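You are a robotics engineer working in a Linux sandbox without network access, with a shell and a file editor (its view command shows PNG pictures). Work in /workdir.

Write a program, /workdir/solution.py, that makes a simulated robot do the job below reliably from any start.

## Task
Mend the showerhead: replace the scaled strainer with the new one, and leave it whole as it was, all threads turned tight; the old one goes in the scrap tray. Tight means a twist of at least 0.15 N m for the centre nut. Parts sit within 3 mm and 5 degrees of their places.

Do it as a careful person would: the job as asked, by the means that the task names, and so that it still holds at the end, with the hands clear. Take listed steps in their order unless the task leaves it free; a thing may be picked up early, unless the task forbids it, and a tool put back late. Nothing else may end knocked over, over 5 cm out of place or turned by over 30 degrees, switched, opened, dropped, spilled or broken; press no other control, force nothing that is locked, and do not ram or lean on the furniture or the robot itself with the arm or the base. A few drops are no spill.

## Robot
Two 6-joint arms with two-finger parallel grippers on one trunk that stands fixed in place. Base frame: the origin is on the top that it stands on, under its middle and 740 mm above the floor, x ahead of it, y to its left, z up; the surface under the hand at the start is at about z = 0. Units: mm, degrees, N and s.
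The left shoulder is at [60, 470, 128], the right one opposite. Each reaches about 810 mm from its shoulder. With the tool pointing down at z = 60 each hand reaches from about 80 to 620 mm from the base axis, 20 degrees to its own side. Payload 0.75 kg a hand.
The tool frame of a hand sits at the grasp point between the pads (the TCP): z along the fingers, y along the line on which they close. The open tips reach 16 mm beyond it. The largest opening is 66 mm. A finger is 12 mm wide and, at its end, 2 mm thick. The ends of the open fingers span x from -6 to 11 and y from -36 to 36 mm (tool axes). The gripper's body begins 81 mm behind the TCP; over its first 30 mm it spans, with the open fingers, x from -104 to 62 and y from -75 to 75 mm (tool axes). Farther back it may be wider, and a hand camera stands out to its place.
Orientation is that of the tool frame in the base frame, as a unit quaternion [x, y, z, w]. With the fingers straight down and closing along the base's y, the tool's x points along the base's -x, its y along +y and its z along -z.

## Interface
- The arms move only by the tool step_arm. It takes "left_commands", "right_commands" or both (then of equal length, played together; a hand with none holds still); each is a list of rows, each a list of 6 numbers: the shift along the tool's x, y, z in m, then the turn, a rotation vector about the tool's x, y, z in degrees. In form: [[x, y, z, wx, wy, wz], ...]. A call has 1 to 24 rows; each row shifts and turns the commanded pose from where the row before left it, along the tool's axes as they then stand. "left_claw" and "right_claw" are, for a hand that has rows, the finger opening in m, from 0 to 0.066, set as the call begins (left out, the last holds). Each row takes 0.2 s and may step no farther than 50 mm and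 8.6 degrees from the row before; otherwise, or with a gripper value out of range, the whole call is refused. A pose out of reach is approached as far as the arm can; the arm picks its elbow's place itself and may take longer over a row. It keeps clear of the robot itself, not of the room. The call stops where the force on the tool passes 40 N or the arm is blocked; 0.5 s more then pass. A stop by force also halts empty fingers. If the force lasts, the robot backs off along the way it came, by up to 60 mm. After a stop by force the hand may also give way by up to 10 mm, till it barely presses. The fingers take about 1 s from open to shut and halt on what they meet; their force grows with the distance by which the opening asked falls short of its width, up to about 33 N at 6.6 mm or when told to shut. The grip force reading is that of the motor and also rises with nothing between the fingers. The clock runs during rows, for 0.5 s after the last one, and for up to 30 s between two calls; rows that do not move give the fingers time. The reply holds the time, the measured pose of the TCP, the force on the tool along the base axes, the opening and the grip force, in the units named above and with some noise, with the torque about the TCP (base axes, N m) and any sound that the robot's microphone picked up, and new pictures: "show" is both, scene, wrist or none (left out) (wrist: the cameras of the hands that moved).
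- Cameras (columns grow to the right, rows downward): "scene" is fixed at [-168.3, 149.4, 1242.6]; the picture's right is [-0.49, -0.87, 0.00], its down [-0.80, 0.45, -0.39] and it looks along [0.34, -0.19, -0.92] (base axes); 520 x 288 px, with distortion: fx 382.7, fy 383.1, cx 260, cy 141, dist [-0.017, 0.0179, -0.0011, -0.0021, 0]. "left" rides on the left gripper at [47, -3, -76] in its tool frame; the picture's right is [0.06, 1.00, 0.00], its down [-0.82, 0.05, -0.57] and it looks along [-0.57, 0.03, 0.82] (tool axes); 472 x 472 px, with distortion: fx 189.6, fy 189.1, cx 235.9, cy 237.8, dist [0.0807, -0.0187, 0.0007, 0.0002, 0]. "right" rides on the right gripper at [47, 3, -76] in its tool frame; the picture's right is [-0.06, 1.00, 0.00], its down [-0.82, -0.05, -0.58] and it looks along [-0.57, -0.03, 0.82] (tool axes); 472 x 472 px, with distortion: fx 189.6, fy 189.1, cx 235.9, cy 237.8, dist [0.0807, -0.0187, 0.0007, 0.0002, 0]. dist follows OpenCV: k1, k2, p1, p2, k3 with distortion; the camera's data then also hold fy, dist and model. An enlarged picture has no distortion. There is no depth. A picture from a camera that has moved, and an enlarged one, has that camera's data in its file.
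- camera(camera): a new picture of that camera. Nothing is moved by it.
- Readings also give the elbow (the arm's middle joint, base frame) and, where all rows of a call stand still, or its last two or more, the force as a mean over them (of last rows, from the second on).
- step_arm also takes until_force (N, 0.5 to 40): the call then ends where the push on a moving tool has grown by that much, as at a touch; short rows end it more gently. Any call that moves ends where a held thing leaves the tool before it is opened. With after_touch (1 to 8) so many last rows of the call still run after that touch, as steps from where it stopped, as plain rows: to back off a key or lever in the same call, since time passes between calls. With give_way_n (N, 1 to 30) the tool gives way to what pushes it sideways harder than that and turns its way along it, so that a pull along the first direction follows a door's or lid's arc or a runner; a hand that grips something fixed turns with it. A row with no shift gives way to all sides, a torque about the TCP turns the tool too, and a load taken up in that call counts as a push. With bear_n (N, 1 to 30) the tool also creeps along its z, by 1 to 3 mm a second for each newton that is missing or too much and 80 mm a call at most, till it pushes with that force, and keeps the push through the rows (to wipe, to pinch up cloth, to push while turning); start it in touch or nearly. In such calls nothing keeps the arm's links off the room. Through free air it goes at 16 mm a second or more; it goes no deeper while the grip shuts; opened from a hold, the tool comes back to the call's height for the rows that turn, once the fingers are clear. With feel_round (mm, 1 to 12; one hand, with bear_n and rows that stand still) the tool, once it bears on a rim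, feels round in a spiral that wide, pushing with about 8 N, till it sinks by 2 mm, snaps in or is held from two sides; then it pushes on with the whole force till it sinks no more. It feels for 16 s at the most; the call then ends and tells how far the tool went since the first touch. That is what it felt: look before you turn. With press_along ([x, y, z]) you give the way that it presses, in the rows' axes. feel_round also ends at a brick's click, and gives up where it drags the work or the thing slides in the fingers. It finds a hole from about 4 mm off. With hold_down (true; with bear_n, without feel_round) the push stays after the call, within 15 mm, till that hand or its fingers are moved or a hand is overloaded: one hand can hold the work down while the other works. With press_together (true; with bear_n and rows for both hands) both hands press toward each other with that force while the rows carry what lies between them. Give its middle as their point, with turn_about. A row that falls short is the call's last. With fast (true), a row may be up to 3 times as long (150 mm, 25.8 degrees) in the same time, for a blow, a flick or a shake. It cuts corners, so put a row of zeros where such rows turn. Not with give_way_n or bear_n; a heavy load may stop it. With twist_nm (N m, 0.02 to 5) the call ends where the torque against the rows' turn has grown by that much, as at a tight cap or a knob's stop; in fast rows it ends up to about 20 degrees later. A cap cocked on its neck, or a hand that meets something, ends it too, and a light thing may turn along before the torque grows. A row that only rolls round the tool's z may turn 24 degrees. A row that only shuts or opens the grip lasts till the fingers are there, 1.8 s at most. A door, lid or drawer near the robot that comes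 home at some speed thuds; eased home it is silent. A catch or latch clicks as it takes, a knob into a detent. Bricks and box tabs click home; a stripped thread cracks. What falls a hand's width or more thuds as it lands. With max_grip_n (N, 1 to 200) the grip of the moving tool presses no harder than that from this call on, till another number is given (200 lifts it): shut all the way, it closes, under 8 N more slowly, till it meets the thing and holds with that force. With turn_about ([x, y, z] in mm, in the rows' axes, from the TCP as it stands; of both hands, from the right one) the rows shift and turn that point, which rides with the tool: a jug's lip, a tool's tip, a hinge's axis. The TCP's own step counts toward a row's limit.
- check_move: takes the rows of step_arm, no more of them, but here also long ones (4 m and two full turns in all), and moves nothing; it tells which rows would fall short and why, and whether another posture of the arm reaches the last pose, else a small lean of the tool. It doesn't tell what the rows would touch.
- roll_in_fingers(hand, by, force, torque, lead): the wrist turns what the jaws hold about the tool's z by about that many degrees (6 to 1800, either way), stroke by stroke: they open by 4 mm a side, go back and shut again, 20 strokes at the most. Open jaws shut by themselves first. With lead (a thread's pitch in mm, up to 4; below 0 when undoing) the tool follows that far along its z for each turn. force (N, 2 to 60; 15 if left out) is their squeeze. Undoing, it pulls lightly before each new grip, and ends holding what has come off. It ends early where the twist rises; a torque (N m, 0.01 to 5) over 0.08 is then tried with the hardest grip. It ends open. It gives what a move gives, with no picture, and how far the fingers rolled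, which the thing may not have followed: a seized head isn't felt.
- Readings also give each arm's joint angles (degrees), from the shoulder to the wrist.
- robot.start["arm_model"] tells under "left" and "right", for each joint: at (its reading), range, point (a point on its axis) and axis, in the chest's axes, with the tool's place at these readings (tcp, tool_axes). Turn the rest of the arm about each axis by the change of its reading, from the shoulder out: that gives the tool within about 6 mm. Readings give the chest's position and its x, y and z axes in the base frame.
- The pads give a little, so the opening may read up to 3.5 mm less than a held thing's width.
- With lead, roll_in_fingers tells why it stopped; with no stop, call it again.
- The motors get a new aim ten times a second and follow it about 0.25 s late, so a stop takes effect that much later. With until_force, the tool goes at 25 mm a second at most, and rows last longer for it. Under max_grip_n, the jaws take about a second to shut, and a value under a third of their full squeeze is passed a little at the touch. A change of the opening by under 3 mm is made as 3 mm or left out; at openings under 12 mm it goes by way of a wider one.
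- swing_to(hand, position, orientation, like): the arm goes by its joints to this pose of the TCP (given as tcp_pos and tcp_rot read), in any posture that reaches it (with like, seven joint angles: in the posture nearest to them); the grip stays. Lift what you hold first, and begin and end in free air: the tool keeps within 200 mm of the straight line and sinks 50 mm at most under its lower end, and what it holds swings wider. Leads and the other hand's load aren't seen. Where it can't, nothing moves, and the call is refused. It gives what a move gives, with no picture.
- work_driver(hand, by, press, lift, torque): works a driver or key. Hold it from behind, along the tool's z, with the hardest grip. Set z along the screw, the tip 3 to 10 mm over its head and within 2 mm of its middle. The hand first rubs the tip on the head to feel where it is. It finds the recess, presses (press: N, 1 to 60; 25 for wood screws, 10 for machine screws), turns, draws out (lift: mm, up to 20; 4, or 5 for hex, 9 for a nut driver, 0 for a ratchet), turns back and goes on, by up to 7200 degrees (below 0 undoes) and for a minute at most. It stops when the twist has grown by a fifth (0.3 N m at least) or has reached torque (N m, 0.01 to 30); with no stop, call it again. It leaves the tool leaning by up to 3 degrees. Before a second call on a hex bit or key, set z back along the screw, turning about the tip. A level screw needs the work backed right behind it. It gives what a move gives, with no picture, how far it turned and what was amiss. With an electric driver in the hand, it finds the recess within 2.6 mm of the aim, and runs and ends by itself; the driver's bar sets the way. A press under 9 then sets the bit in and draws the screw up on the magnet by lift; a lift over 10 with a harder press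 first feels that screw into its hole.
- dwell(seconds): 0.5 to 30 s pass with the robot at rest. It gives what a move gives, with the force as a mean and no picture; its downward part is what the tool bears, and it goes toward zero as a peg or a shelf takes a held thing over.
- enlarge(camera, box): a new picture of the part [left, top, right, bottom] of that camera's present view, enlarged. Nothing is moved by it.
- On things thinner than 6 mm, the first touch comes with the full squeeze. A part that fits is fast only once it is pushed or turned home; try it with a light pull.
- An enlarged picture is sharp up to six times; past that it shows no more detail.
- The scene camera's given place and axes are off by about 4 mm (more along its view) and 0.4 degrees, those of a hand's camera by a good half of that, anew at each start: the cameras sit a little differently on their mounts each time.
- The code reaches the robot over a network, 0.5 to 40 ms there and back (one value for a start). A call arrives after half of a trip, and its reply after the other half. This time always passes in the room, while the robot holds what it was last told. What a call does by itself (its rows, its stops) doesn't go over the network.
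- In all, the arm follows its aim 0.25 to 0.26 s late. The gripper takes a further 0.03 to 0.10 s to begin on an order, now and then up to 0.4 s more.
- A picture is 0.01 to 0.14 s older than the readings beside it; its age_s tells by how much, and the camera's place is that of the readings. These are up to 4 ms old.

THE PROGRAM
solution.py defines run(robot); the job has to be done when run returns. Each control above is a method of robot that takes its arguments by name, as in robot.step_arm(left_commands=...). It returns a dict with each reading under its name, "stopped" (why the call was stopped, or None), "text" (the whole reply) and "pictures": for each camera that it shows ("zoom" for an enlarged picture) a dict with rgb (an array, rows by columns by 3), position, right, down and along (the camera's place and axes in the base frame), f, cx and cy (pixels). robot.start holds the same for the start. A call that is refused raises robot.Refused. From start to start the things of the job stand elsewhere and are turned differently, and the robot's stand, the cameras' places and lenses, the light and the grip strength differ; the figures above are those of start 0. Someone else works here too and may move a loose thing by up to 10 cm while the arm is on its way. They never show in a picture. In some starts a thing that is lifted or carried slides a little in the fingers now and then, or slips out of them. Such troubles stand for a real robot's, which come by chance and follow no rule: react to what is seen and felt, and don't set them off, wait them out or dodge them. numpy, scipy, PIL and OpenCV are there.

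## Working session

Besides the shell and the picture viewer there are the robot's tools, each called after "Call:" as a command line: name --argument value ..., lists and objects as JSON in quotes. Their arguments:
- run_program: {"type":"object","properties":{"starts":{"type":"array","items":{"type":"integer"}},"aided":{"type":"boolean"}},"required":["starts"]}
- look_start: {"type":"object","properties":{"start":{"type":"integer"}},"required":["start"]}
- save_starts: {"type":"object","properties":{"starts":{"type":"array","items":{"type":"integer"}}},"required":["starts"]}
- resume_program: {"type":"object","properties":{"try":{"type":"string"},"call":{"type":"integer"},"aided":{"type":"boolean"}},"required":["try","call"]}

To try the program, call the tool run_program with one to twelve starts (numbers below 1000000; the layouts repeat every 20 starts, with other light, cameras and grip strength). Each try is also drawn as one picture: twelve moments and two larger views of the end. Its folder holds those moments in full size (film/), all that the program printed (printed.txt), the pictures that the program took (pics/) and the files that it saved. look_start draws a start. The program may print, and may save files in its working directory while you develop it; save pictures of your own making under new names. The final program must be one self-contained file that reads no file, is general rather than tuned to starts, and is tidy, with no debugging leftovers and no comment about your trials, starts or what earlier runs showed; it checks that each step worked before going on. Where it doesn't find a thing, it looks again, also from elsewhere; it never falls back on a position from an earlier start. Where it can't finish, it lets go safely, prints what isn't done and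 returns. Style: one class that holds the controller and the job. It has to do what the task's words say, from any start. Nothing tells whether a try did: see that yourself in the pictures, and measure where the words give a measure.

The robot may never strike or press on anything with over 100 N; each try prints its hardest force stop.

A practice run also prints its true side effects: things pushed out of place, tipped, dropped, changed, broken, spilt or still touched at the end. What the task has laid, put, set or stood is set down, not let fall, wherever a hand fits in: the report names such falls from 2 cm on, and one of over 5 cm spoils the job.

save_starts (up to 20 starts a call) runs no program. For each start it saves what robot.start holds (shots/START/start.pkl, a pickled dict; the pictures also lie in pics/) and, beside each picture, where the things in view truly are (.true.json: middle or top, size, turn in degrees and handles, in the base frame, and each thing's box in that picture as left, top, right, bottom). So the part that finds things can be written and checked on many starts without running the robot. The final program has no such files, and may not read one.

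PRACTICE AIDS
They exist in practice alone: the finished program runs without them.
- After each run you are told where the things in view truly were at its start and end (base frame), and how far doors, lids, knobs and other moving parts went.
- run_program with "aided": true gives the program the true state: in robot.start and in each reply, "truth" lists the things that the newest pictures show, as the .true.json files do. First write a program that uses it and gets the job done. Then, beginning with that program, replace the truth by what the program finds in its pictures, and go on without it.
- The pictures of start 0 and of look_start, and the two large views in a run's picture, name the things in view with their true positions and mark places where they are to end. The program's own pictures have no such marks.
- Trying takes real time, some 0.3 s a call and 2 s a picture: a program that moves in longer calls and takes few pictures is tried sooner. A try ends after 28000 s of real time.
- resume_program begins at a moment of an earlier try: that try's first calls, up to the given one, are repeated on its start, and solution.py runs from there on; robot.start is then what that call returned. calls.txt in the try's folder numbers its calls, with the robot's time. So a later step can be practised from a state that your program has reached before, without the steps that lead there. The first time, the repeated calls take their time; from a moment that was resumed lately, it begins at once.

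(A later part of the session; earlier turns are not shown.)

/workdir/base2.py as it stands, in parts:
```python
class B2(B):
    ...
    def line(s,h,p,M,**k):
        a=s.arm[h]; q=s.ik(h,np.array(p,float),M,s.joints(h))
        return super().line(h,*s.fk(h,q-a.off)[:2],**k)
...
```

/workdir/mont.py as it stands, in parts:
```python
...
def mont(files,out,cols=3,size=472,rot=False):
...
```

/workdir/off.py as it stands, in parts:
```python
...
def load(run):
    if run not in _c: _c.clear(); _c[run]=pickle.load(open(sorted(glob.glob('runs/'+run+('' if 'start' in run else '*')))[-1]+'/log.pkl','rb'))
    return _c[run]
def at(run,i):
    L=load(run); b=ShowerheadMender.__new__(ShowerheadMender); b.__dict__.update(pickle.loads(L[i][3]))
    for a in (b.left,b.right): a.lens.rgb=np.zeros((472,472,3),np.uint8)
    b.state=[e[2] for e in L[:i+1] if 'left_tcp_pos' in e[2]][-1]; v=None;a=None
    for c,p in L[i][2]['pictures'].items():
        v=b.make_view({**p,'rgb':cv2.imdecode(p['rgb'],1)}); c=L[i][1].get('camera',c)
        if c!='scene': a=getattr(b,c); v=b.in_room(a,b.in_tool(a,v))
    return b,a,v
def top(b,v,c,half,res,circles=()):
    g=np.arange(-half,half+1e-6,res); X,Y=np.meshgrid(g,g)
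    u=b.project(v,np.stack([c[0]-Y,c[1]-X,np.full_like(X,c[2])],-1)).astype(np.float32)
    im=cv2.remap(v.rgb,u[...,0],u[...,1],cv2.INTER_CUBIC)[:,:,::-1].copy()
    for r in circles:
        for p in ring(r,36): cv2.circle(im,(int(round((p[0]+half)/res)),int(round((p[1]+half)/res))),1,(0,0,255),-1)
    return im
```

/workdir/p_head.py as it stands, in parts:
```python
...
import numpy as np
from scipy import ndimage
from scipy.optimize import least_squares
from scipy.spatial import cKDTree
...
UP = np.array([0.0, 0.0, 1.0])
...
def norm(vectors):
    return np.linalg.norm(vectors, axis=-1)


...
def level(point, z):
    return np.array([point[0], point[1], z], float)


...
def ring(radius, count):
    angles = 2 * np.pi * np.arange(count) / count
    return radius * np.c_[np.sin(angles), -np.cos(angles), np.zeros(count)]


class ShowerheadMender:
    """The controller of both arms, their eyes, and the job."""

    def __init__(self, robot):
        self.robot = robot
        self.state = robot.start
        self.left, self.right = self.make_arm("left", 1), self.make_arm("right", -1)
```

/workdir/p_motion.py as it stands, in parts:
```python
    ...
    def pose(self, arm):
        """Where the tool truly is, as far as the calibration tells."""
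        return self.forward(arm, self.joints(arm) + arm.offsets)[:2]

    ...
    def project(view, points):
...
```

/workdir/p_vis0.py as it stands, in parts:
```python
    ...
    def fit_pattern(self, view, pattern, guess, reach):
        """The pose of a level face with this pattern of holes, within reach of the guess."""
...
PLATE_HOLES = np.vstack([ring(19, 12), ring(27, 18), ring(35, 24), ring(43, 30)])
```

```bash
cd /workdir && cat p_vis0.py dev.py mk.py show.py off.py mont.py
```

```text
    @staticmethod
    def dark_spots(rgb, size):
        """The middles of the round dark spots of about this size, in pixels."""
        grey = np.log(rgb.astype(np.float32).mean(2) + 10)
        blob = cv2.GaussianBlur(grey, (0, 0), 2 * size) - cv2.GaussianBlur(grey, (0, 0), size)
        peaks = (blob == ndimage.maximum_filter(blob, int(3 * size) | 1)) & (blob > 0.05)
        y, x = np.array(np.nonzero(peaks[2:-2, 2:-2])) + 2
        xx = blob[y, x + 1] + blob[y, x - 1] - 2 * blob[y, x]
        yy = blob[y + 1, x] + blob[y - 1, x] - 2 * blob[y, x]
        xy = (blob[y + 1, x + 1] + blob[y - 1, x - 1] - blob[y + 1, x - 1] - blob[y - 1, x + 1]) / 4
        dx, dy = (blob[y, x + 1] - blob[y, x - 1]) / 2, (blob[y + 1, x] - blob[y - 1, x]) / 2
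        det = np.maximum(xx * yy - xy * xy, 1e-12)
        spots = np.c_[x - (yy * dx - xy * dy) / det, y - (xx * dy - xy * dx) / det]
        return spots[det > 0.17 * (xx + yy) ** 2]

    def fit_pattern(self, view, pattern, guess, reach):
        """The pose of a level face with this pattern of holes, within reach of the guess."""
        scale = view.focal[0] / norm(guess - view.position)
        spots = self.dark_spots(view.rgb, max(0.9, 0.9 * scale))
        if len(spots) < 12:
            return None
        flat = (self.on_plane(view, spots, guess[2]) - guess)[:, :2]
        near = norm(flat) < 50 + 1.4 * reach
        spots, flat = spots[near], flat[near]
        if len(spots) < 12:
            return None
        edges, best = np.arange(-reach, reach + 0.1, 0.5), (0, None, None)
        for size in (0.94, 0.97, 1.0, 1.03, 1.06):
            for yaw in range(-30, 30, 2):
                model = size * (pattern @ turn(UP * yaw).T)[:, :2]
                shifts = (flat[:, None] - model).reshape(-1, 2)
                votes = cv2.GaussianBlur(np.histogram2d(*shifts.T, bins=[edges, edges])[0], (0, 0), 1.6)
                if votes.max() > best[0]:
                    shift = edges[list(np.unravel_index(votes.argmax(), votes.shape))] + 0.25
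                    best = (votes.max(), model + shift, np.r_[shift, 0, 0, 0, yaw])
        if best[1] is None:
            return None

        def drawn(pose):
            return self.project(view, guess + pose[:3] + pattern @ turn(pose[3:]).T)

        misses, partners = cKDTree(flat).query(best[1])
        matched, pose = misses < 2, best[2]
        for limit in (1.5, 0.8, 0.5):
            if matched.sum() < 10:
                return None
            pose = least_squares(lambda p: (drawn(p) - spots[partners])[matched].ravel(), pose,
                                 loss="cauchy", f_scale=0.5).x
            misses, partners = cKDTree(spots).query(drawn(pose))
            matched = misses < limit * scale
        if matched.sum() < 0.3 * len(pattern) or np.median(misses[matched]) > 0.2 * scale:
            return None
        return SimpleNamespace(centre=guess + pose[:3], axes=turn(pose[3:]), share=matched.mean())

    def calibrate(self, arm, head, poses):
        seen = []
        for position, axes in poses:
            self.move(arm, position, axes)
            view = self.look(arm, head, 70)
            face = self.fit_pattern(view, PLATE_HOLES, head, 25)
            if face:
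                seen.append((self.joints(arm), view.axes.T @ (face.centre - view.position), view.axes.T @ face.axes))

        def misfit(x):
            errors = []
            for joints, centre, axes in seen:
                tcp, tool, _ = self.forward(arm, joints + np.radians(x[:6]))
                lens = tool @ turn(x[9:12]) @ arm.lens.axes
                errors.append((tcp + tool @ (arm.lens.position + x[6:9]) + lens @ centre - head - x[12:15]) / 0.25)
                face = lens @ axes
                errors.append(np.r_[np.degrees(face[:2, 2]), wrap(heading(face) - x[15], 60)] / 0.06)
            return np.r_[np.ravel(errors), x / [.4, .3, .3, 2, 2, 2, 3, 3, 4, .3, .3, .3, 30, 30, .3, 100]]

        x = least_squares(misfit, np.zeros(16)).x
        print('cal',x,len(seen))
        arm.offsets, arm.mount = np.radians(x[:6]), x[6:12]
        return head + x[12:15]
PLATE_HOLES = np.vstack([ring(19, 12), ring(27, 18), ring(35, 24), ring(43, 30)])

import pickle, contextlib, traceback, base64
np.set_printoptions(suppress=True,precision=2,linewidth=200)
STATE=None
class Dev(ShowerheadMender):
    def __init__(s,robot):
        s.log=[]
        if STATE:
            s.__dict__.update(pickle.loads(base64.b64decode(STATE))); s.robot=robot; s.state=robot.start
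            for a in (s.left,s.right): a.lens.rgb=np.zeros((472,472,3),np.uint8)
        else: super().__init__(robot)
        s.note('start',{},robot.start)
    def note(s,n,k,r):
        r=dict(r); r['pictures']={c:{**p,'rgb':cv2.imencode('.jpg',p['rgb'],[1,97,cv2.IMWRITE_JPEG_SAMPLING_FACTOR,cv2.IMWRITE_JPEG_SAMPLING_FACTOR_444])[1]} for c,p in (r.get('pictures') or {}).items()}
        keep=[a.lens.rgb for a in (s.left,s.right)]
        s.left.lens.rgb=s.right.lens.rgb=None
        s.log.append((n,k,r,pickle.dumps({k:v for k,v in s.__dict__.items() if k not in('log','robot','state')})))
        s.left.lens.rgb,s.right.lens.rgb=keep
    def call(s,n,**k):
        r=super().call(n,**k); s.note(n,k,r)
        x={k:v for k,v in r.items() if not k.startswith(('left_','right_','chest')) and 'allow' not in k and k not in('truth','text','time','pictures') and v}
        if x: print('  #',len(s.log)-1,x)
        return r
    def say(s,a,tag=''):
        p,M=s.pose(a); h=a.name
        print(len(s.log)-1,tag,'p',p.round(1),'tilt',np.degrees(M[:2,2]).round(1),'yaw %.1f'%heading(M),'lag',np.degrees(a.aim-s.joints(a)).round(1),'F',s.state[h+'_force'],s.state[h+'_ft_torque'][2],'gap',s.gap(a))
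    def truth(s,name):
        for _,_,r,_ in s.log[::-1]:
            for t in r.get('truth') or []:
                if t['name']==name and 'centre' in t: return t
    def tr(s,*names):
        for _,_,r,_ in s.log[::-1]:
            if r.get('truth'):
                for t in r['truth']:
                    if 'centre' in t and (any(n in t['name'] for n in names) or not names): print('    ',t['name'],t['centre'],t['size'],t['yaw'],t['tilt'],t['foot_top_z'])
                return
def run(robot):
    b=Dev(robot)
    with open('out.txt','w') as f, contextlib.redirect_stdout(f):
        try: job(b)
        except Exception: traceback.print_exc(file=f)
        finally: pickle.dump(b.log,open('log.pkl','wb'))
import sys,pickle,base64,glob
# mk.py job.py [rundir call]
s=''.join(open(f).read() for f in open('parts.txt').read().split())+open('dev.py').read()+open(sys.argv[1]).read()
if len(sys.argv)>2:
    L=pickle.load(open(sorted(glob.glob('runs/'+sys.argv[2]+'*'))[-1]+'/log.pkl','rb')); s=s.replace('STATE=None','STATE=%r'%base64.b64encode(L[int(sys.argv[3])][3]))
open('solution.py','w').write(s)
import sys,pickle,glob,cv2
from mont import mont
d=sorted(glob.glob('runs/*'+sys.argv[1]))[-1]; L=pickle.load(open(d+'/log.pkl','rb')); cols=int(sys.argv[2]); size=int(sys.argv[3]); sel=sys.argv[4:]
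ims=[]
for i,e in enumerate(L):
    if sel and not any((int(x.split(':')[0])<=i<=int(x.split(':')[-1])) for x in sel): continue
    for k,p in (e[2].get('pictures') or {}).items():
        im=p['rgb']
        if im.ndim==1: im=cv2.imdecode(im,1)
        im=im[::-1,::-1,::-1].copy() if im.shape[0]==im.shape[1] else im[:,:,::-1].copy()
        cv2.putText(im,str(i),(3,26),0,1,(0,255,255),2); ims.append(im)
print(d,len(ims)); mont(ims,'pics/m.png',cols,size)
import pickle,glob,cv2,numpy as np
exec(''.join(open(f).read() for f in open('parts.txt').read().split()))
np.set_printoptions(suppress=True,precision=2,linewidth=200)
from mont import mont
_c={}
def load(run):
    if run not in _c: _c.clear(); _c[run]=pickle.load(open(sorted(glob.glob('runs/'+run+('' if 'start' in run else '*')))[-1]+'/log.pkl','rb'))
    return _c[run]
def at(run,i):
    L=load(run); b=ShowerheadMender.__new__(ShowerheadMender); b.__dict__.update(pickle.loads(L[i][3]))
    for a in (b.left,b.right): a.lens.rgb=np.zeros((472,472,3),np.uint8)
    b.state=[e[2] for e in L[:i+1] if 'left_tcp_pos' in e[2]][-1]; v=None;a=None
    for c,p in L[i][2]['pictures'].items():
        v=b.make_view({**p,'rgb':cv2.imdecode(p['rgb'],1)}); c=L[i][1].get('camera',c)
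        if c!='scene': a=getattr(b,c); v=b.in_room(a,b.in_tool(a,v))
    return b,a,v
def top(b,v,c,half,res,circles=()):
    g=np.arange(-half,half+1e-6,res); X,Y=np.meshgrid(g,g)
    u=b.project(v,np.stack([c[0]-Y,c[1]-X,np.full_like(X,c[2])],-1)).astype(np.float32)
    im=cv2.remap(v.rgb,u[...,0],u[...,1],cv2.INTER_CUBIC)[:,:,::-1].copy()
    for r in circles:
        for p in ring(r,36): cv2.circle(im,(int(round((p[0]+half)/res)),int(round((p[1]+half)/res))),1,(0,0,255),-1)
    return im
import sys,cv2,numpy as np,os
def mont(files,out,cols=3,size=472,rot=False):
    ims=[]
    for f in files:
        im=cv2.imread(f) if isinstance(f,str) else f
        if rot: im=im[::-1,::-1].copy()
        s=size/max(im.shape[:2]); im=cv2.resize(im,None,fx=s,fy=s,interpolation=cv2.INTER_AREA if s<1 else cv2.INTER_CUBIC)
        c=np.zeros((size,size,3),np.uint8); c[:im.shape[0],:im.shape[1]]=im[:size,:size]
        if isinstance(f,str): cv2.putText(c,os.path.basename(f)[:-4],(3,14),0,0.5,(0,255,255),1)
        ims.append(c)
    while len(ims)%cols: ims.append(np.zeros_like(ims[0]))
    cv2.imwrite(out,np.vstack([np.hstack(ims[i:i+cols]) for i in range(0,len(ims),cols)]))
if __name__=='__main__':
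    mont(sys.argv[5:],sys.argv[1],int(sys.argv[2]),int(sys.argv[3]),bool(int(sys.argv[4])))
```

```bash
cd /workdir && cat j1.py j2.py j3.py; ls runs
```

```text
def job(b):
    H=level(b.truth('spray plate')['centre'],93); a,o=(b.left,b.right) if H[1]>0 else (b.right,b.left); g=a.side; b.a=a;b.o=o
    b.move(o,H+[0,-g*300,140],pointing_down(g*90)); b.move(o,H+[0,-g*270,40],pointing_down(g*90,35))
    y0=b.bearing(a,H)
    H=b.H=b.calibrate(a,H,[(H+d,pointing_down(y)) for d,y in (((-60,g*140,70),-g*70),((0,g*15,110),y0),((0,0,55),y0+100),((0,0,55),y0),((0,0,55),y0-100))])
    M=pointing_down(y0-120); z=122
    b.move(a,level(H,145),M,claw=42)
    for i in range(24):
        b.settle(a,level(H,z),M,across=1.5)
        f=b.fit_pattern(b.look(a,H,52),PLATE_HOLES,H,8); H=b.H=level(f.centre,93); print(i,'plate',f.centre,turn_of(f.axes),f.share)
        n=len(b.log); b.settle(a,level(H,z),M); b.say(a,'settled %d'%(len(b.log)-n))
        b.jaws(a,0,25)
        b.twist(a,240,rise=4); b.say(a,'turned'); z+=2/3
        if z>126:
            b.look(o,level(H,112),25); b.tr('nut','plate')
            p,M1=b.pose(a); b.nudge(a,UP*3.5,free=False); b.say(a,'pull'); rise=b.pose(a)[0][2]-p[2]; print('RISE',rise)
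            if rise>2.2: break
        b.jaws(a,42); b.twist(a,-240,pace=23.9)
    b.look(o,level(H,112),25)
    p,M=b.pose(a); b.move(a,p+UP*10,M,step=3); b.say(a); b.look(o,level(H,112),25); b.tr('nut','plate'); b.look(a,H,60)
def job(b):
    a,o,H=b.a,b.o,b.H; g=a.side; y0=b.bearing(a,H); M=pointing_down(y0)
    def park(d,z,op=45):
        P=H+d; b.move(a,level(b.pose(a)[0],165)); b.move(a,level(P,165),M); b.move(a,level(P,z+15),M); b.move(a,level(P,z-3),M,step=3,free=False); b.say(a,'down'); b.jaws(a,op); b.look(a,level(P,15),60); b.move(a,level(P,z+20),M,step=4); b.move(a,level(P,z+50),M); b.look(a,level(P,15),60); b.tr(); b.move(a,level(P,165),M)
    park([-105,0,0],30)
    for z,d in ((111,[-70,g*130,0]),):
        T=H-M[:,0]*3
        b.move(a,level(T,155),M,claw=42); b.look(a,H,60); b.look(o,H,60)
        b.settle(a,level(T,z+8),M,across=1.5,height=2); b.settle(a,level(T,z),M); b.say(a); b.look(o,level(H,105),25)
        b.jaws(a,0,20); b.say(a,'grip'); b.look(a,H,60)
        b.move(a,b.pose(a)[0]+UP*30,M,step=2,free=False); b.say(a,'lift'); b.look(a,H+UP*30,60); b.look(o,H+UP*10,60); b.tr('plate')
        park(d,z-79)
    b.move(a,level(H,155),M,claw=50); b.look(a,H,60); b.look(o,H,60); b.tr()
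    b.move(a,level(H,155),pointing_down(0),claw=66); b.look(o,level(H,230),150)
    b.move(a,level(H,155),pointing_down(90),claw=66); b.look(o,level(H,230),150)
    b.move(a,level(H,155),M,claw=42)
def job(b):
    a,o,H=b.a,b.o,b.H; g=a.side; y0=b.bearing(a,H); M=pointing_down(y0)
    def park(d,z,op=45):
        P=H+d; b.move(a,level(b.pose(a)[0],165)); b.move(a,level(P,165),M); b.move(a,level(P,z+15),M); b.move(a,level(P,z-3),M,step=3,free=False); b.say(a,'down'); b.jaws(a,op); b.move(a,level(P,z+20),M,step=4); b.move(a,level(P,z+50),M); b.look(a,level(P,15),60); b.tr('strainer','spreader'); b.move(a,level(P,165),M)
    for z,d,op,lift,zz in ((97.5,[-70,g*235,0],42,44,97.5-66),(82,[80,-200,0],54,58,82-48)):
        T=H-M[:,0]*3
        b.move(a,level(T,145),M,claw=op); b.look(a,H,60); b.tr('strainer','spreader')
        b.settle(a,level(T,z+10),M,across=1.5,height=2); b.settle(a,level(T,z),M); b.say(a); b.look(a,level(H,80),55)
        b.jaws(a,0,15); b.say(a,'grip')
        b.move(a,b.pose(a)[0]+UP*lift,M,step=2,free=False); b.say(a,'lift'); b.look(a,H+UP*20,60); b.look(o,H+UP*10,60); b.tr('strainer','spreader')
        park(d,zz,op)
    b.move(a,level(H,150),M,claw=60); b.look(a,H,60); b.look(a,level(H,112),12); b.look(o,level(H,105),12); b.tr()
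    S=level(b.truth('new strainer')['centre'],25)
    b.move(o,b.pose(o)[0]+UP*120); b.move(o,np.array([230,400,250.]),pointing_down(0))
    b.move(a,level(H+[0,50,0],160),M); b.look(a,S,30)
    b.call('enlarge',camera='scene',box=[150,90,350,240])
002_start0
003_start0
004_start1
004_start14
004_start5
005_start1
005_start5
006_start1
007_start0
008_start0
009_start0
010_start0
011_start0
```

```bash
cd /workdir && python3 show.py 011_start0 5 380 && ls runs/011_start0 runs/011_start0/film | head -40
```

```text
runs/011_start0 15
runs/011_start0:
calls.txt
film
film.png
log.pkl
out.txt
pics
printed.txt
solution.py

runs/011_start0/film:
00_184s.png
01_195s.png
02_207s.png
03_221s.png
04_233s.png
05_245s.png
06_263s.png
07_278s.png
08_294s.png
09_310s.png
10_327s.png
11_329s.png
```

View /workdir/pics/m.png

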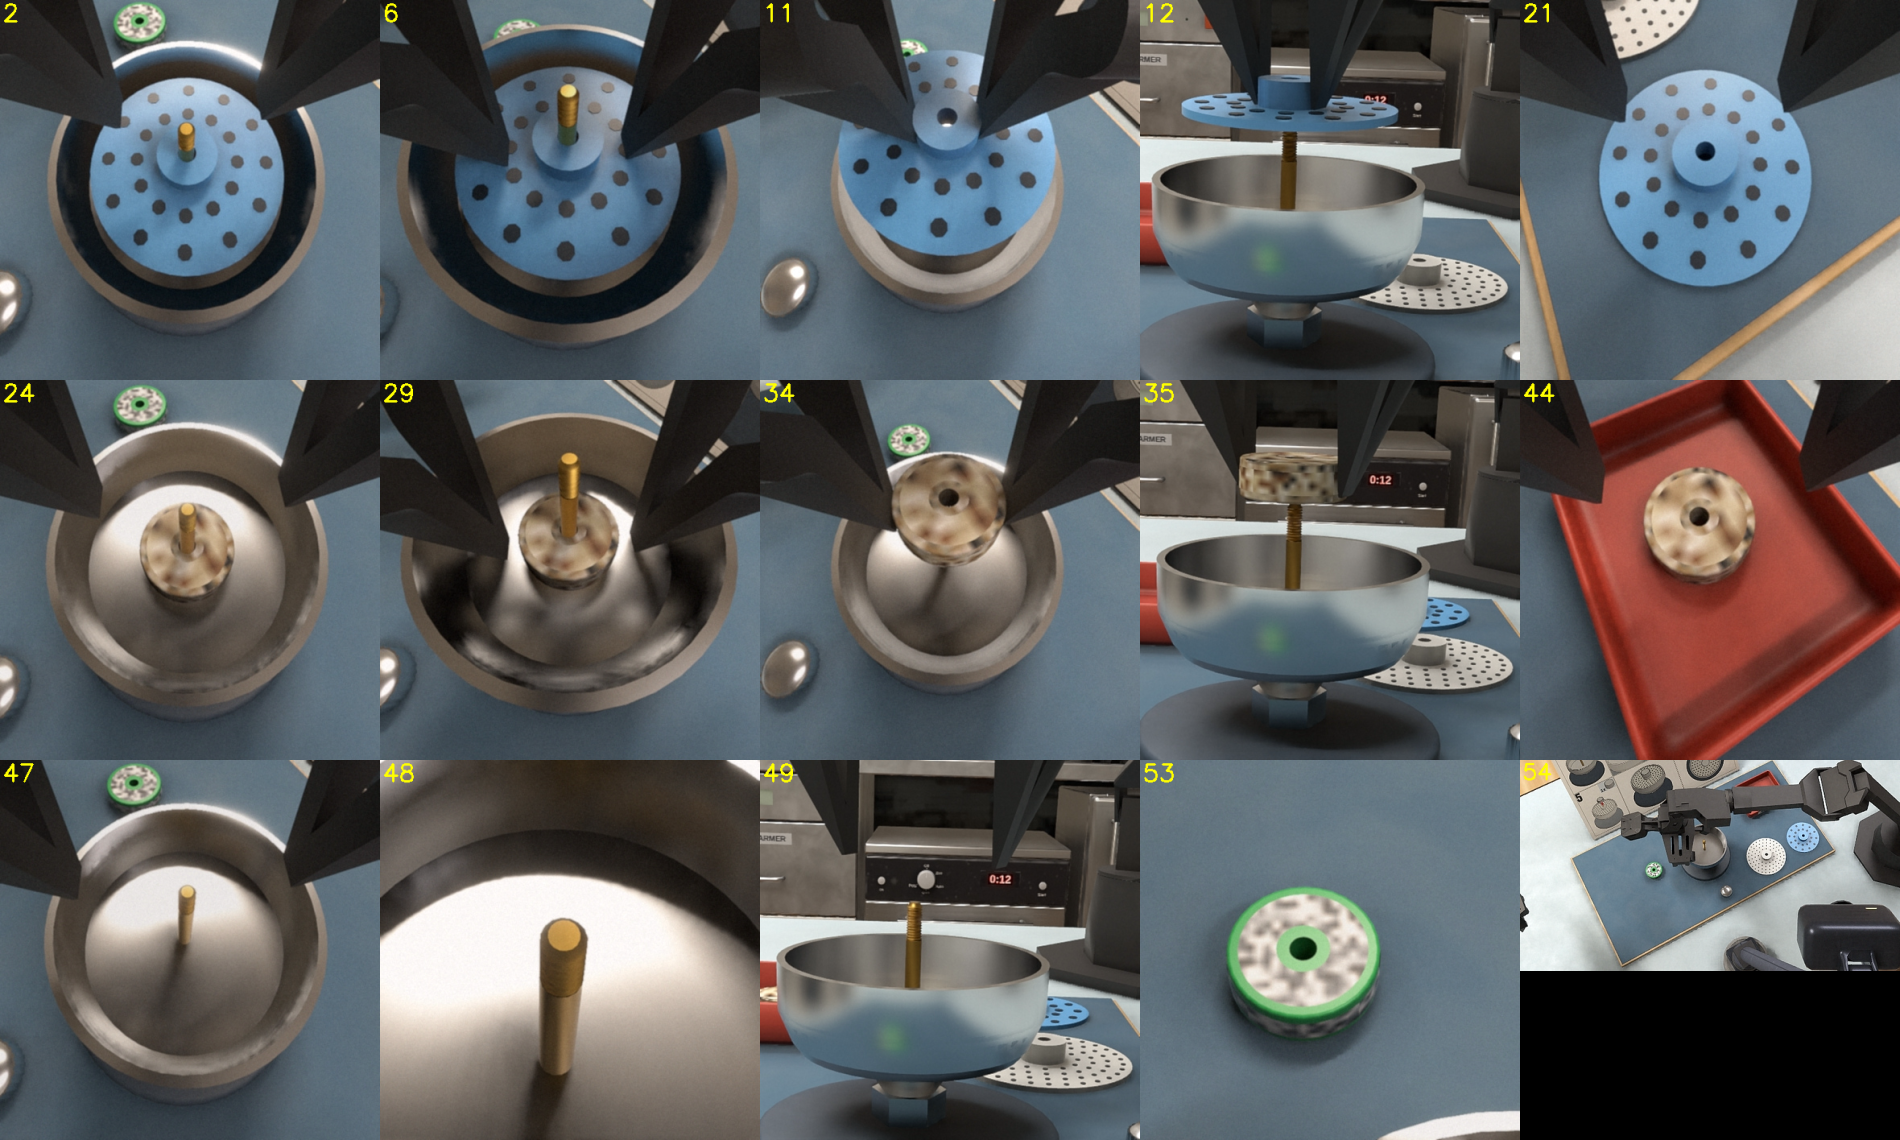

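```bash
cd /workdir && python3 show.py 010_start0 5 380 && python3 - <<'E'
import json,glob,numpy as np
for s in range(20):
    T={}
    for f in glob.glob(f'shots/{s}/pics/*.true.json'):
        d=json.load(open(f))
        for t in (d if isinstance(d,list) else d['things']):
            if 'centre' in t: T[t['name']]=t
    h=np.array(T['spray plate']['centre'][:2]) if 'spray plate' in T else None
    n=np.array(T['new strainer']['centre'][:2]) if 'new strainer' in T else None
    print(s,h,n,None if n is None else ((n-h).round(),round(np.hypot(*(n-h))),'L',round(np.hypot(*(n-[60,470]))),'R',round(np.hypot(*(n-[60,-470])))), list(T) if s==0 else '')
E
```

```text
runs/010_start0 15
0 [265. -40.] [292.  85.] (array([ 27., 125.]), 128, 'L', 449, 'R', 602) ['new strainer', 'spray plate', 'centre nut', 'scrap tray', 'showerhead', 'showerhead leaflet', 'showerhead work board']
1 [315.  10.] [344. 207.] (array([ 29., 197.]), 199, 'L', 387, 'R', 734) 
2 [265. -40.] [344. 132.] (array([ 79., 172.]), 189, 'L', 441, 'R', 666) 
3 [315. -40.] [321.  81.] (array([  6., 121.]), 121, 'L', 468, 'R', 610) 
4 [365. -40.] [485.  -4.] (array([120.,  36.]), 125, 'L', 637, 'R', 631) 
5 [315. -90.] [346. 156.] (array([ 31., 246.]), 248, 'L', 425, 'R', 688) 
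6 [265. -40.] [384. 199.] (array([119., 239.]), 267, 'L', 422, 'R', 743) 
7 [365.  10.] [344. 105.] (array([-21.,  95.]), 97, 'L', 462, 'R', 641) 
8 [365.  10.] [460. 299.] (array([ 95., 289.]), 304, 'L', 435, 'R', 867) 
9 [215.  60.] [293. 343.] (array([ 78., 283.]), 294, 'L', 265, 'R', 846) 
10 [315.  60.] [413. 215.] (array([ 98., 155.]), 183, 'L', 435, 'R', 771) 
11 [315.  10.] [422. 123.] (array([107., 113.]), 156, 'L', 501, 'R', 695) 
12 [315.  10.] [255. 116.] (array([-60., 106.]), 122, 'L', 404, 'R', 618) 
13 [315. 110.] [440. 136.] (array([125.,  26.]), 128, 'L', 506, 'R', 715) 
14 [365. 110.] [492. 150.] (array([127.,  40.]), 133, 'L', 538, 'R', 756) 
15 [365. -40.] [398. 227.] (array([ 33., 267.]), 269, 'L', 416, 'R', 775) 
16 [365. -90.] [383. 141.] (array([ 18., 231.]), 232, 'L', 461, 'R', 691) 
17 [365. 110.] [308. 227.] (array([-57., 117.]), 130, 'L', 347, 'R', 740) 
18 [265.  60.] [417. 332.] (array([152., 272.]), 312, 'L', 383, 'R', 878) 
19 [365. -40.] [378. 190.] (array([ 13., 230.]), 230, 'L', 424, 'R', 733) 
```

View /workdir/pics/m.png

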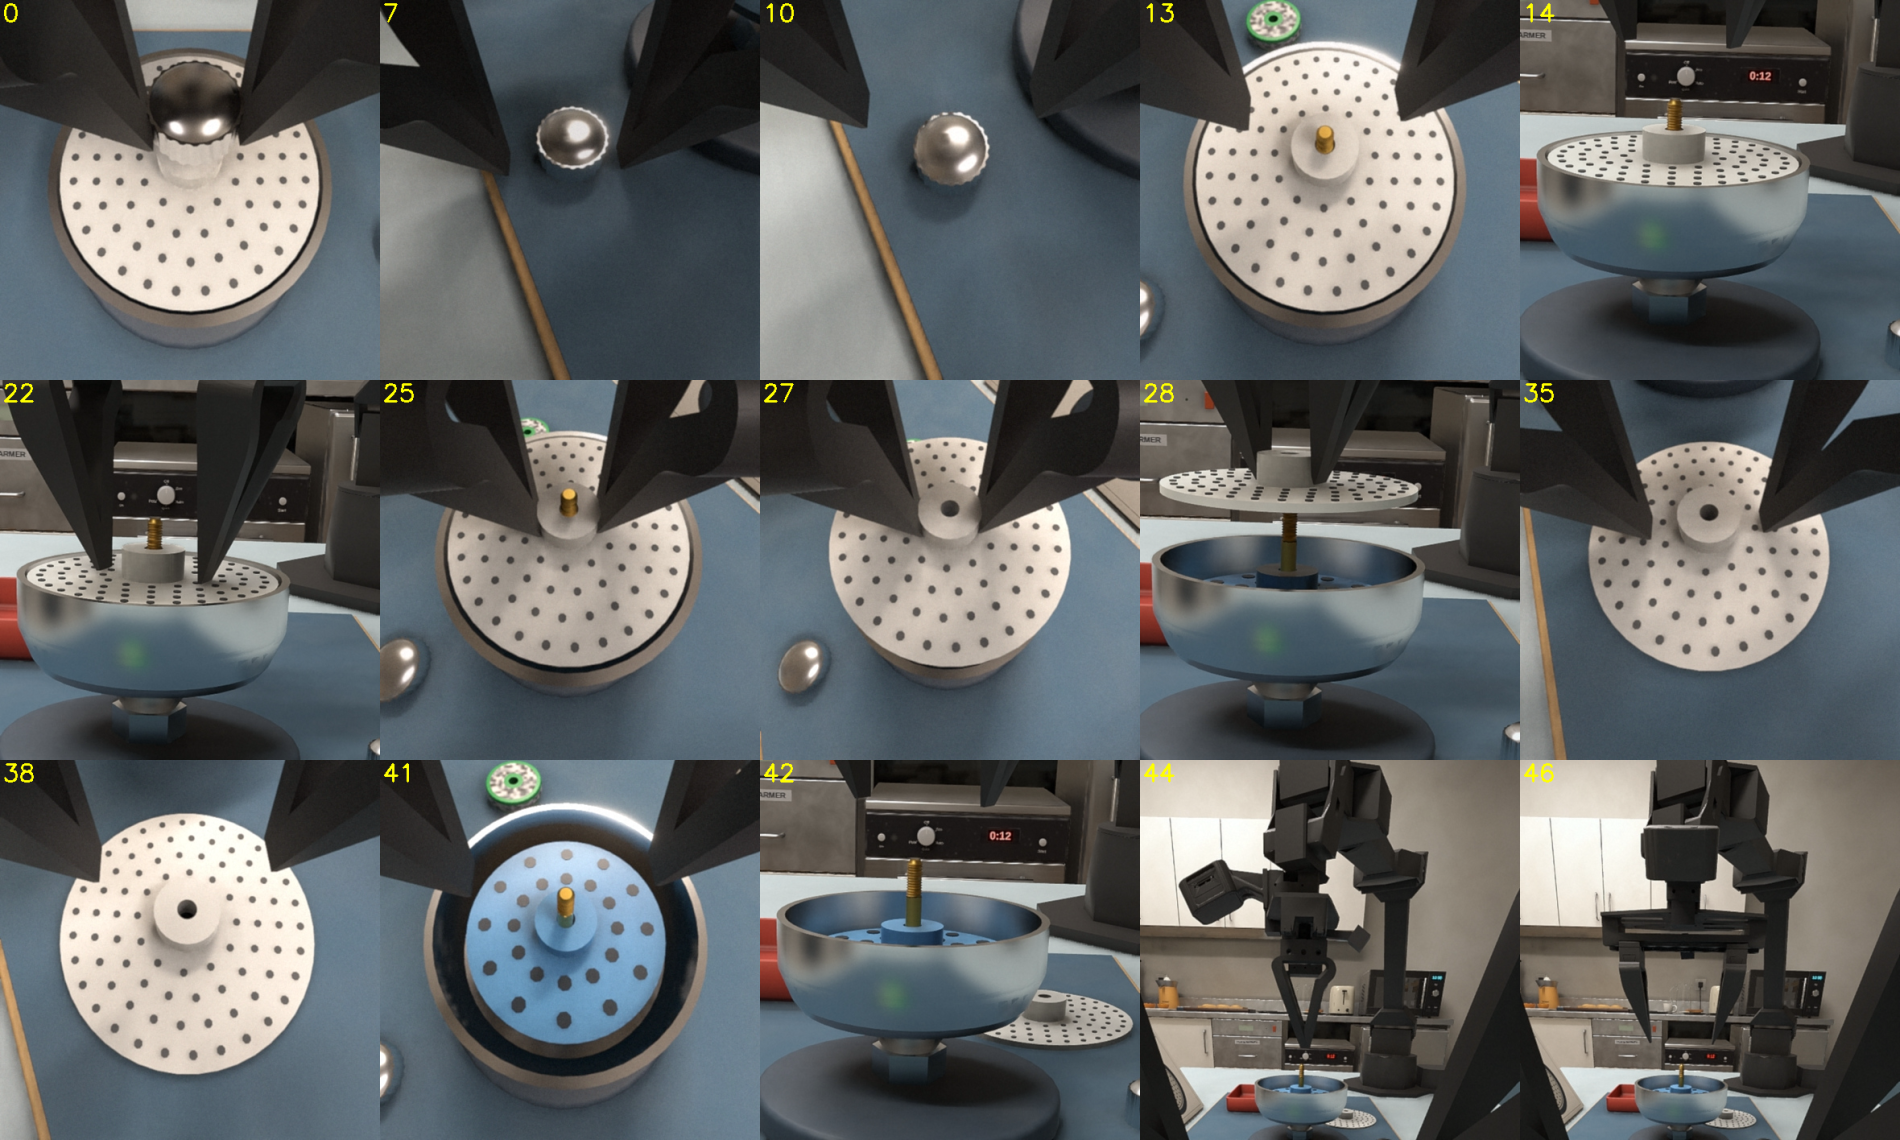

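```bash
cd /workdir && python3 - <<'E'
from off import *
ims=[]
b,a,v=at('010',28); ims.append(v.rgb[::-1,::-1,::-1][60:240,290:470].copy())
for i,ax in ((44,0),(46,1)):
    b,a,v=at('010',i); p,M=b.pose(b.a)
    g=np.arange(-140,140,.5); zz=np.arange(-250,30,.5); X,Z=np.meshgrid(g,zz)
    P=p+X[...,None]*M[:,ax]+Z[...,None]*M[:,2]
    u=b.project(v,P).astype(np.float32); im=cv2.remap(v.rgb,u[...,0],u[...,1],cv2.INTER_CUBIC)[:,:,::-1]
    im=(255*(im/255.)**.6).astype(np.uint8).copy()
    for x in range(-120,140,40):
        cv2.line(im,((x+140)*2,0),((x+140)*2,560),(0,0,255),1); cv2.putText(im,str(x),((x+140)*2,550),0,.4,(0,255,255))
    for z in range(-240,30,40):
        cv2.line(im,(0,(z+250)*2),(560,(z+250)*2),(0,0,255),1); cv2.putText(im,str(z),(0,(z+250)*2),0,.4,(0,255,255))
    ims.append(im); print(v.position,p,M)
mont(ims,'pics/m.png',3,560)
E
```

```text
[259.5 312.5 169.4] [258.68 -39.18 154.6 ] [[-1.    0.    0.  ]
 [ 0.    1.   -0.01]
 [-0.   -0.01 -1.  ]]
[259.5 312.5 169.4] [259.92 -39.16 154.51] [[-0.01 -1.   -0.01]
 [-1.    0.01 -0.  ]
 [ 0.    0.01 -1.  ]]
```

View /workdir/pics/m.png

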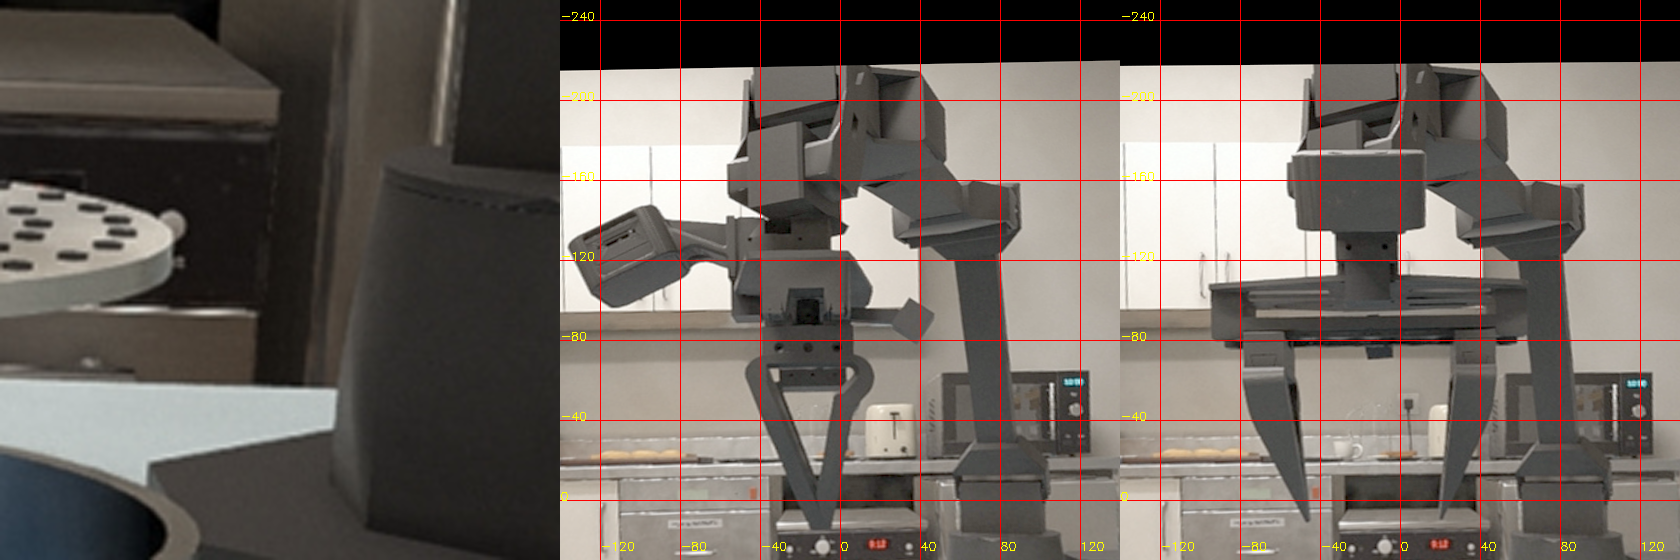

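```bash
cd /workdir
cat > p_circ.py <<'E'
    def sample(self, view, points, pitch):
        """The colours at a grid of points, and which of the points are in the picture."""
        pixels = self.project(view, points).astype(np.float32)
        spread = pitch * view.focal[0] / np.median(norm(points - view.position))
        rgb = cv2.GaussianBlur(view.rgb.astype(np.float32), (0, 0), max(0.7, 0.6 * spread))
        colours = cv2.remap(rgb, pixels[..., 0], pixels[..., 1], cv2.INTER_CUBIC, borderMode=cv2.BORDER_REPLICATE)
        inside = np.all((pixels > 1) & (pixels < np.array(rgb.shape[1::-1]) - 2), -1)
        return colours, inside & ((points - view.position) @ view.axes[:, 2] > 10)

    def circle_votes(self, view, circles, centre, reach, pitch):
        """For each place round the centre, how well edges follow these level circles about it."""
        votes, count = 0, int(reach / pitch)
        for radius, height in circles:
            rim = int(radius / pitch) + 3
            colours, inside = self.sample(view, grid(centre + UP * height, count + rim, pitch), pitch)
            dx, dy = np.gradient(cv2.GaussianBlur(colours, (0, 0), 0.7), axis=(0, 1))
            edges = ((dx + 1j * dy) ** 2).sum(2) / ((dx * dx + dy * dy).sum(2) + 25) * inside
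            offsets = grid(np.zeros(3), rim, 1.0) @ [1, 1j, 0]
            band = np.exp(-((np.abs(offsets) - radius / pitch) / 1.2) ** 2)
            kernel = band / band.sum() * np.exp(-2j * np.angle(offsets))
            votes = votes + signal.fftconvolve(edges, kernel, "valid").real / len(circles)
        return grid(centre, count, pitch), votes

    def fit_circles(self, view, circles, guess, reach, depth=0.05):
        """The place of an upright thing with these round edges; depth is the doubt in its height."""
        pixel = norm(guess - view.position) / view.focal[0]
        places, votes = self.circle_votes(view, circles, guess, reach, max(pixel, reach / 60, 0.03 * min(circles)[0]))
        centre = places.reshape(-1, 3)[votes.argmax()]
        spokes = ring(1, 90)
        for width in (1.3, 0.8):
            steps = np.linspace(-1, 1, 33) * max(width * min(1, min(circles)[0] / 3), 2.5 * pixel)
            found = []
            for radius, height in circles:
                points = centre + UP * height + spokes[:, None] * (radius + steps)[:, None]
                colours, inside = self.sample(view, points, pixel)
                slope = norm(ndimage.gaussian_filter1d(colours, 2, axis=1, order=1, mode="nearest"))
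                peak = slope.argmax(1)
                sharp = inside.all(1) & (abs(peak - 16) < 12) & (slope.max(1) * pixel / (steps[1] - steps[0]) > 3)
                found += [(*points[i, peak[i]], radius, height) for i in np.nonzero(sharp)[0]]
            if len(found) < 20:
                return None
            found = np.array(found)
            rays = found[:, :3] - view.position

            def misses(place):
                points = view.position + rays * ((place[2] + found[:, 4] - view.position[2]) / rays[:, 2])[:, None]
                return norm((points - place)[:, :2]) - found[:, 3]

            def cost(place):
                miss = misses(place) / max(0.15, 0.5 * pixel)
                return np.r_[np.sign(miss) * np.sqrt(np.log1p(miss ** 2)), (place[2] - guess[2]) / depth]

            centre = least_squares(cost, centre).x
        share = np.sum(abs(misses(centre)) < max(0.35, pixel)) / (len(spokes) * len(circles))
        DEBUG=[(r, round(float(np.median(misses(centre)[found[:,3]==r])),2), int((abs(misses(centre)[found[:,3]==r])<.35).sum())) for r,h in circles]
        return SimpleNamespace(centre=centre, axes=np.eye(3), share=share, votes=votes.max(), debug=DEBUG)

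E
python3 - <<'E'
s=open('p_head.py').read()
s=s.replace("from scipy import ndimage\n","from scipy import ndimage, signal\n")
s=s.replace('''class ShowerheadMender:''','''def grid(centre, count, pitch):
    """A level square of points, count steps to each side of the centre."""
    steps = pitch * np.arange(-count, count + 1)
    return centre + np.stack(np.meshgrid(steps, steps, [0], indexing="ij"), -1)[:, :, 0]


class ShowerheadMender:''')
open('p_head.py','w').write(s)
E
echo "p_head.py p_motion.py p_circ.py p_vis0.py" > parts.txt
python3 - <<'E'
from off import *
import time
def t(run,i,c,g,reach=8,depth=.05):
    b,a,v=at(run,i); H=b.H; g=np.array(g,float)+level(H,0); t0=time.time(); f=b.fit_circles(v,c,g,reach,depth)
    print(run,i,None if f is None else (f.centre-level(H,0),round(f.share,2),round(f.votes,2),f.debug),'%.2fs'%(time.time()-t0)); return b,a,v,f
for i in (2,6,24,29,47,34): t('011',i,[(49,0),(52,0)],[0,0,93])
for i in (47,): t('011',i,[(49,0),(52,0)],[0,0,93],depth=5)
for i in (2,6,24,29,47,48): t('011',i,[(2,0)],[0,0,115],3)
for i in (24,29): t('011',i,[(20,14)],[0,0,63])
t('011',44,[(20,14),(3.5,14)],[80,-200,15])
t('011',53,[(20,13),(17,14),(7,14),(3.5,14)],[27,125,11],15)
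t('011',53,[(20,13),(17,14),(7,14),(3.5,14)],[27,125,11],15,5)
t('011',21,[(40,3),(12,13),(3.5,13)],[-71,-236,11])
for i in (13,25,41): t('010',i,[(49,0),(52,0)],[0,0,93]); t('010',i,[(2,0)],[0,0,115],3)
for i in (13,25):
    b,a,v=at('010',i); f=b.fit_pattern(v,PLATE_HOLES,b.H,8); print(f.centre-level(b.H,0))
for i in (35,38):
    t('010',i,[(48,3),(12,14),(3.5,14)],[-70,-131,11]); b,a,v=at('010',i); f=b.fit_pattern(v,PLATE_HOLES,level(b.H+[-70,-131,0],14),8); print(f.centre-level(b.H,0))
ims=[]
for i,g in ((7,[-103,-1,11]),(10,[-103,-1,11]),(0,[0,0,124])):
    b,a,v,f=t('010',i,[(13,13)],g); print(b.pose(a)[0]-level(b.H,0)); ims.append(top(b,v,f.centre+UP*13,25,.1,[13]))
mont(ims,'pics/m.png',3,500)
E
```

```text
011 2 (array([-0.73,  0.02, 93.12]), np.float64(0.74), np.float64(0.66), [(49, -0.06, 73), (52, 0.18, 61)]) 0.08s
011 6 (array([-0.64,  0.26, 93.38]), np.float64(0.66), np.float64(0.48), [(49, 0.07, 59), (52, 0.2, 59)]) 0.09s
011 24 (array([-0.84,  0.09, 93.2 ]), np.float64(0.73), np.float64(0.62), [(49, 0.04, 74), (52, 0.16, 57)]) 0.07s
011 29 (array([-0.75,  0.3 , 93.26]), np.float64(0.55), np.float64(0.45), [(49, 0.05, 52), (52, 0.13, 47)]) 0.08s
011 47 (array([-0.79,  0.29, 93.1 ]), np.float64(0.54), np.float64(0.68), [(49, -0.02, 59), (52, 0.22, 39)]) 0.07s
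011 34 (array([-0.64,  0.27, 93.15]), np.float64(0.62), np.float64(0.54), [(49, 0.05, 60), (52, 0.18, 49)]) 0.07s
011 47 (array([-0.64, -0.  , 93.75]), np.float64(0.76), np.float64(0.68), [(49, -0.12, 67), (52, 0.07, 70)]) 0.07s
011 2 (array([ -0.71,  -0.22, 115.  ]), np.float64(0.99), np.float64(0.93), [(2, 0.0, 89)]) 0.03s
011 6 (array([ -0.61,   0.1 , 115.01]), np.float64(1.0), np.float64(0.95), [(2, 0.04, 90)]) 0.03s
011 24 (array([ -0.75,  -0.07, 115.  ]), np.float64(0.74), np.float64(0.72), [(2, 0.03, 67)]) 0.03s
011 29 (array([ -0.67,   0.2 , 115.02]), np.float64(1.0), np.float64(0.97), [(2, 0.06, 90)]) 0.03s
011 47 (array([ -0.48,  -0.06, 115.01]), np.float64(0.59), np.float64(0.8), [(2, 0.07, 53)]) 0.03s
011 48 (array([ -0.52,  -0.01, 115.01]), np.float64(0.83), np.float64(0.93), [(2, 0.04, 75)]) 0.05s
011 24 (array([-1.16, -0.39, 62.96]), np.float64(0.63), np.float64(0.78), [(20, -0.16, 56)]) 0.05s
011 29 (array([-1.31, -0.2 , 62.95]), np.float64(0.49), np.float64(0.62), [(20, -0.19, 44)]) 0.04s
011 44 (array([  78.27, -196.65,   14.94]), np.float64(0.69), np.float64(0.86), [(20, -0.41, 35), (3.5, -0.02, 90)]) 0.08s
011 53 (array([ 25.61, 125.25,  10.96]), np.float64(0.82), np.float64(0.84), [(20, -0.4, 30), (17, -0.04, 89), (7, -0.04, 86), (3.5, 0.01, 90)]) 0.20s
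011 53 (array([ 25.76, 125.59,  10.36]), np.float64(0.83), np.float64(0.84), [(20, -0.39, 33), (17, 0.01, 90), (7, -0.01, 86), (3.5, 0.04, 90)]) 0.21s
011 21 (array([ -71.29, -236.01,   10.87]), np.float64(0.92), np.float64(0.81), [(40, -0.1, 85), (12, -0.0, 74), (3.5, -0.01, 90)]) 0.15s
010 13 (array([ 2.22,  1.48, 92.99]), np.float64(0.27), np.float64(0.58), [(49, -0.09, 23), (52, -0.07, 26)]) 0.11s
010 13 (array([ -0.81,   0.09, 115.  ]), np.float64(0.6), np.float64(0.88), [(2, 0.05, 54)]) 0.02s
010 25 (array([ 0.44,  0.69, 92.84]), np.float64(0.41), np.float64(0.38), [(49, -0.19, 41), (52, -0.13, 32)]) 0.07s
010 25 (array([ -0.82,   0.01, 115.01]), np.float64(1.0), np.float64(0.94), [(2, 0.04, 90)]) 0.02s
010 41 (array([-0.78,  0.38, 93.15]), np.float64(0.63), np.float64(0.7), [(49, -0.0, 74), (52, 0.27, 40)]) 0.06s
010 41 (array([ -0.8 ,   0.11, 115.  ]), np.float64(0.82), np.float64(0.93), [(2, 0.02, 74)]) 0.02s
[-0.85  0.01 93.12]
[-0.6   0.48 93.12]
010 35 (array([ -70.22, -130.79,   10.77]), np.float64(0.84), np.float64(0.74), [(48, -0.27, 60), (12, 0.0, 76), (3.5, -0.01, 90)]) 0.19s
[ -70.22 -130.72   13.74]
010 38 (array([ -70.52, -130.66,   10.82]), np.float64(0.82), np.float64(0.79), [(48, -0.26, 64), (12, -0.0, 68), (3.5, -0.0, 90)]) 0.16s
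[ -70.51 -130.57   13.58]
010 7 (array([-104.67,   -0.23,   11.  ]), np.float64(0.7), np.float64(0.79), [(13, -0.0, 63)]) 0.03s
[-106.73   -0.34   30.95]
010 10 (array([-104.52,   -0.95,   10.99]), np.float64(0.68), np.float64(0.67), [(13, -0.06, 61)]) 0.04s
[-103.47    0.86   81.36]Traceback (most recent call last):
  File "<stdin>", line 21, in <module>
  File "<stdin>", line 4, in t
  File "/workdir/off.py", line 15, in at
    if c!='scene': a=getattr(b,c); v=b.in_room(a,b.in_tool(a,v))
                     ~~~~~~~^^^^^
AttributeError: 'ShowerheadMender' object has no attribute 'zoom'
```

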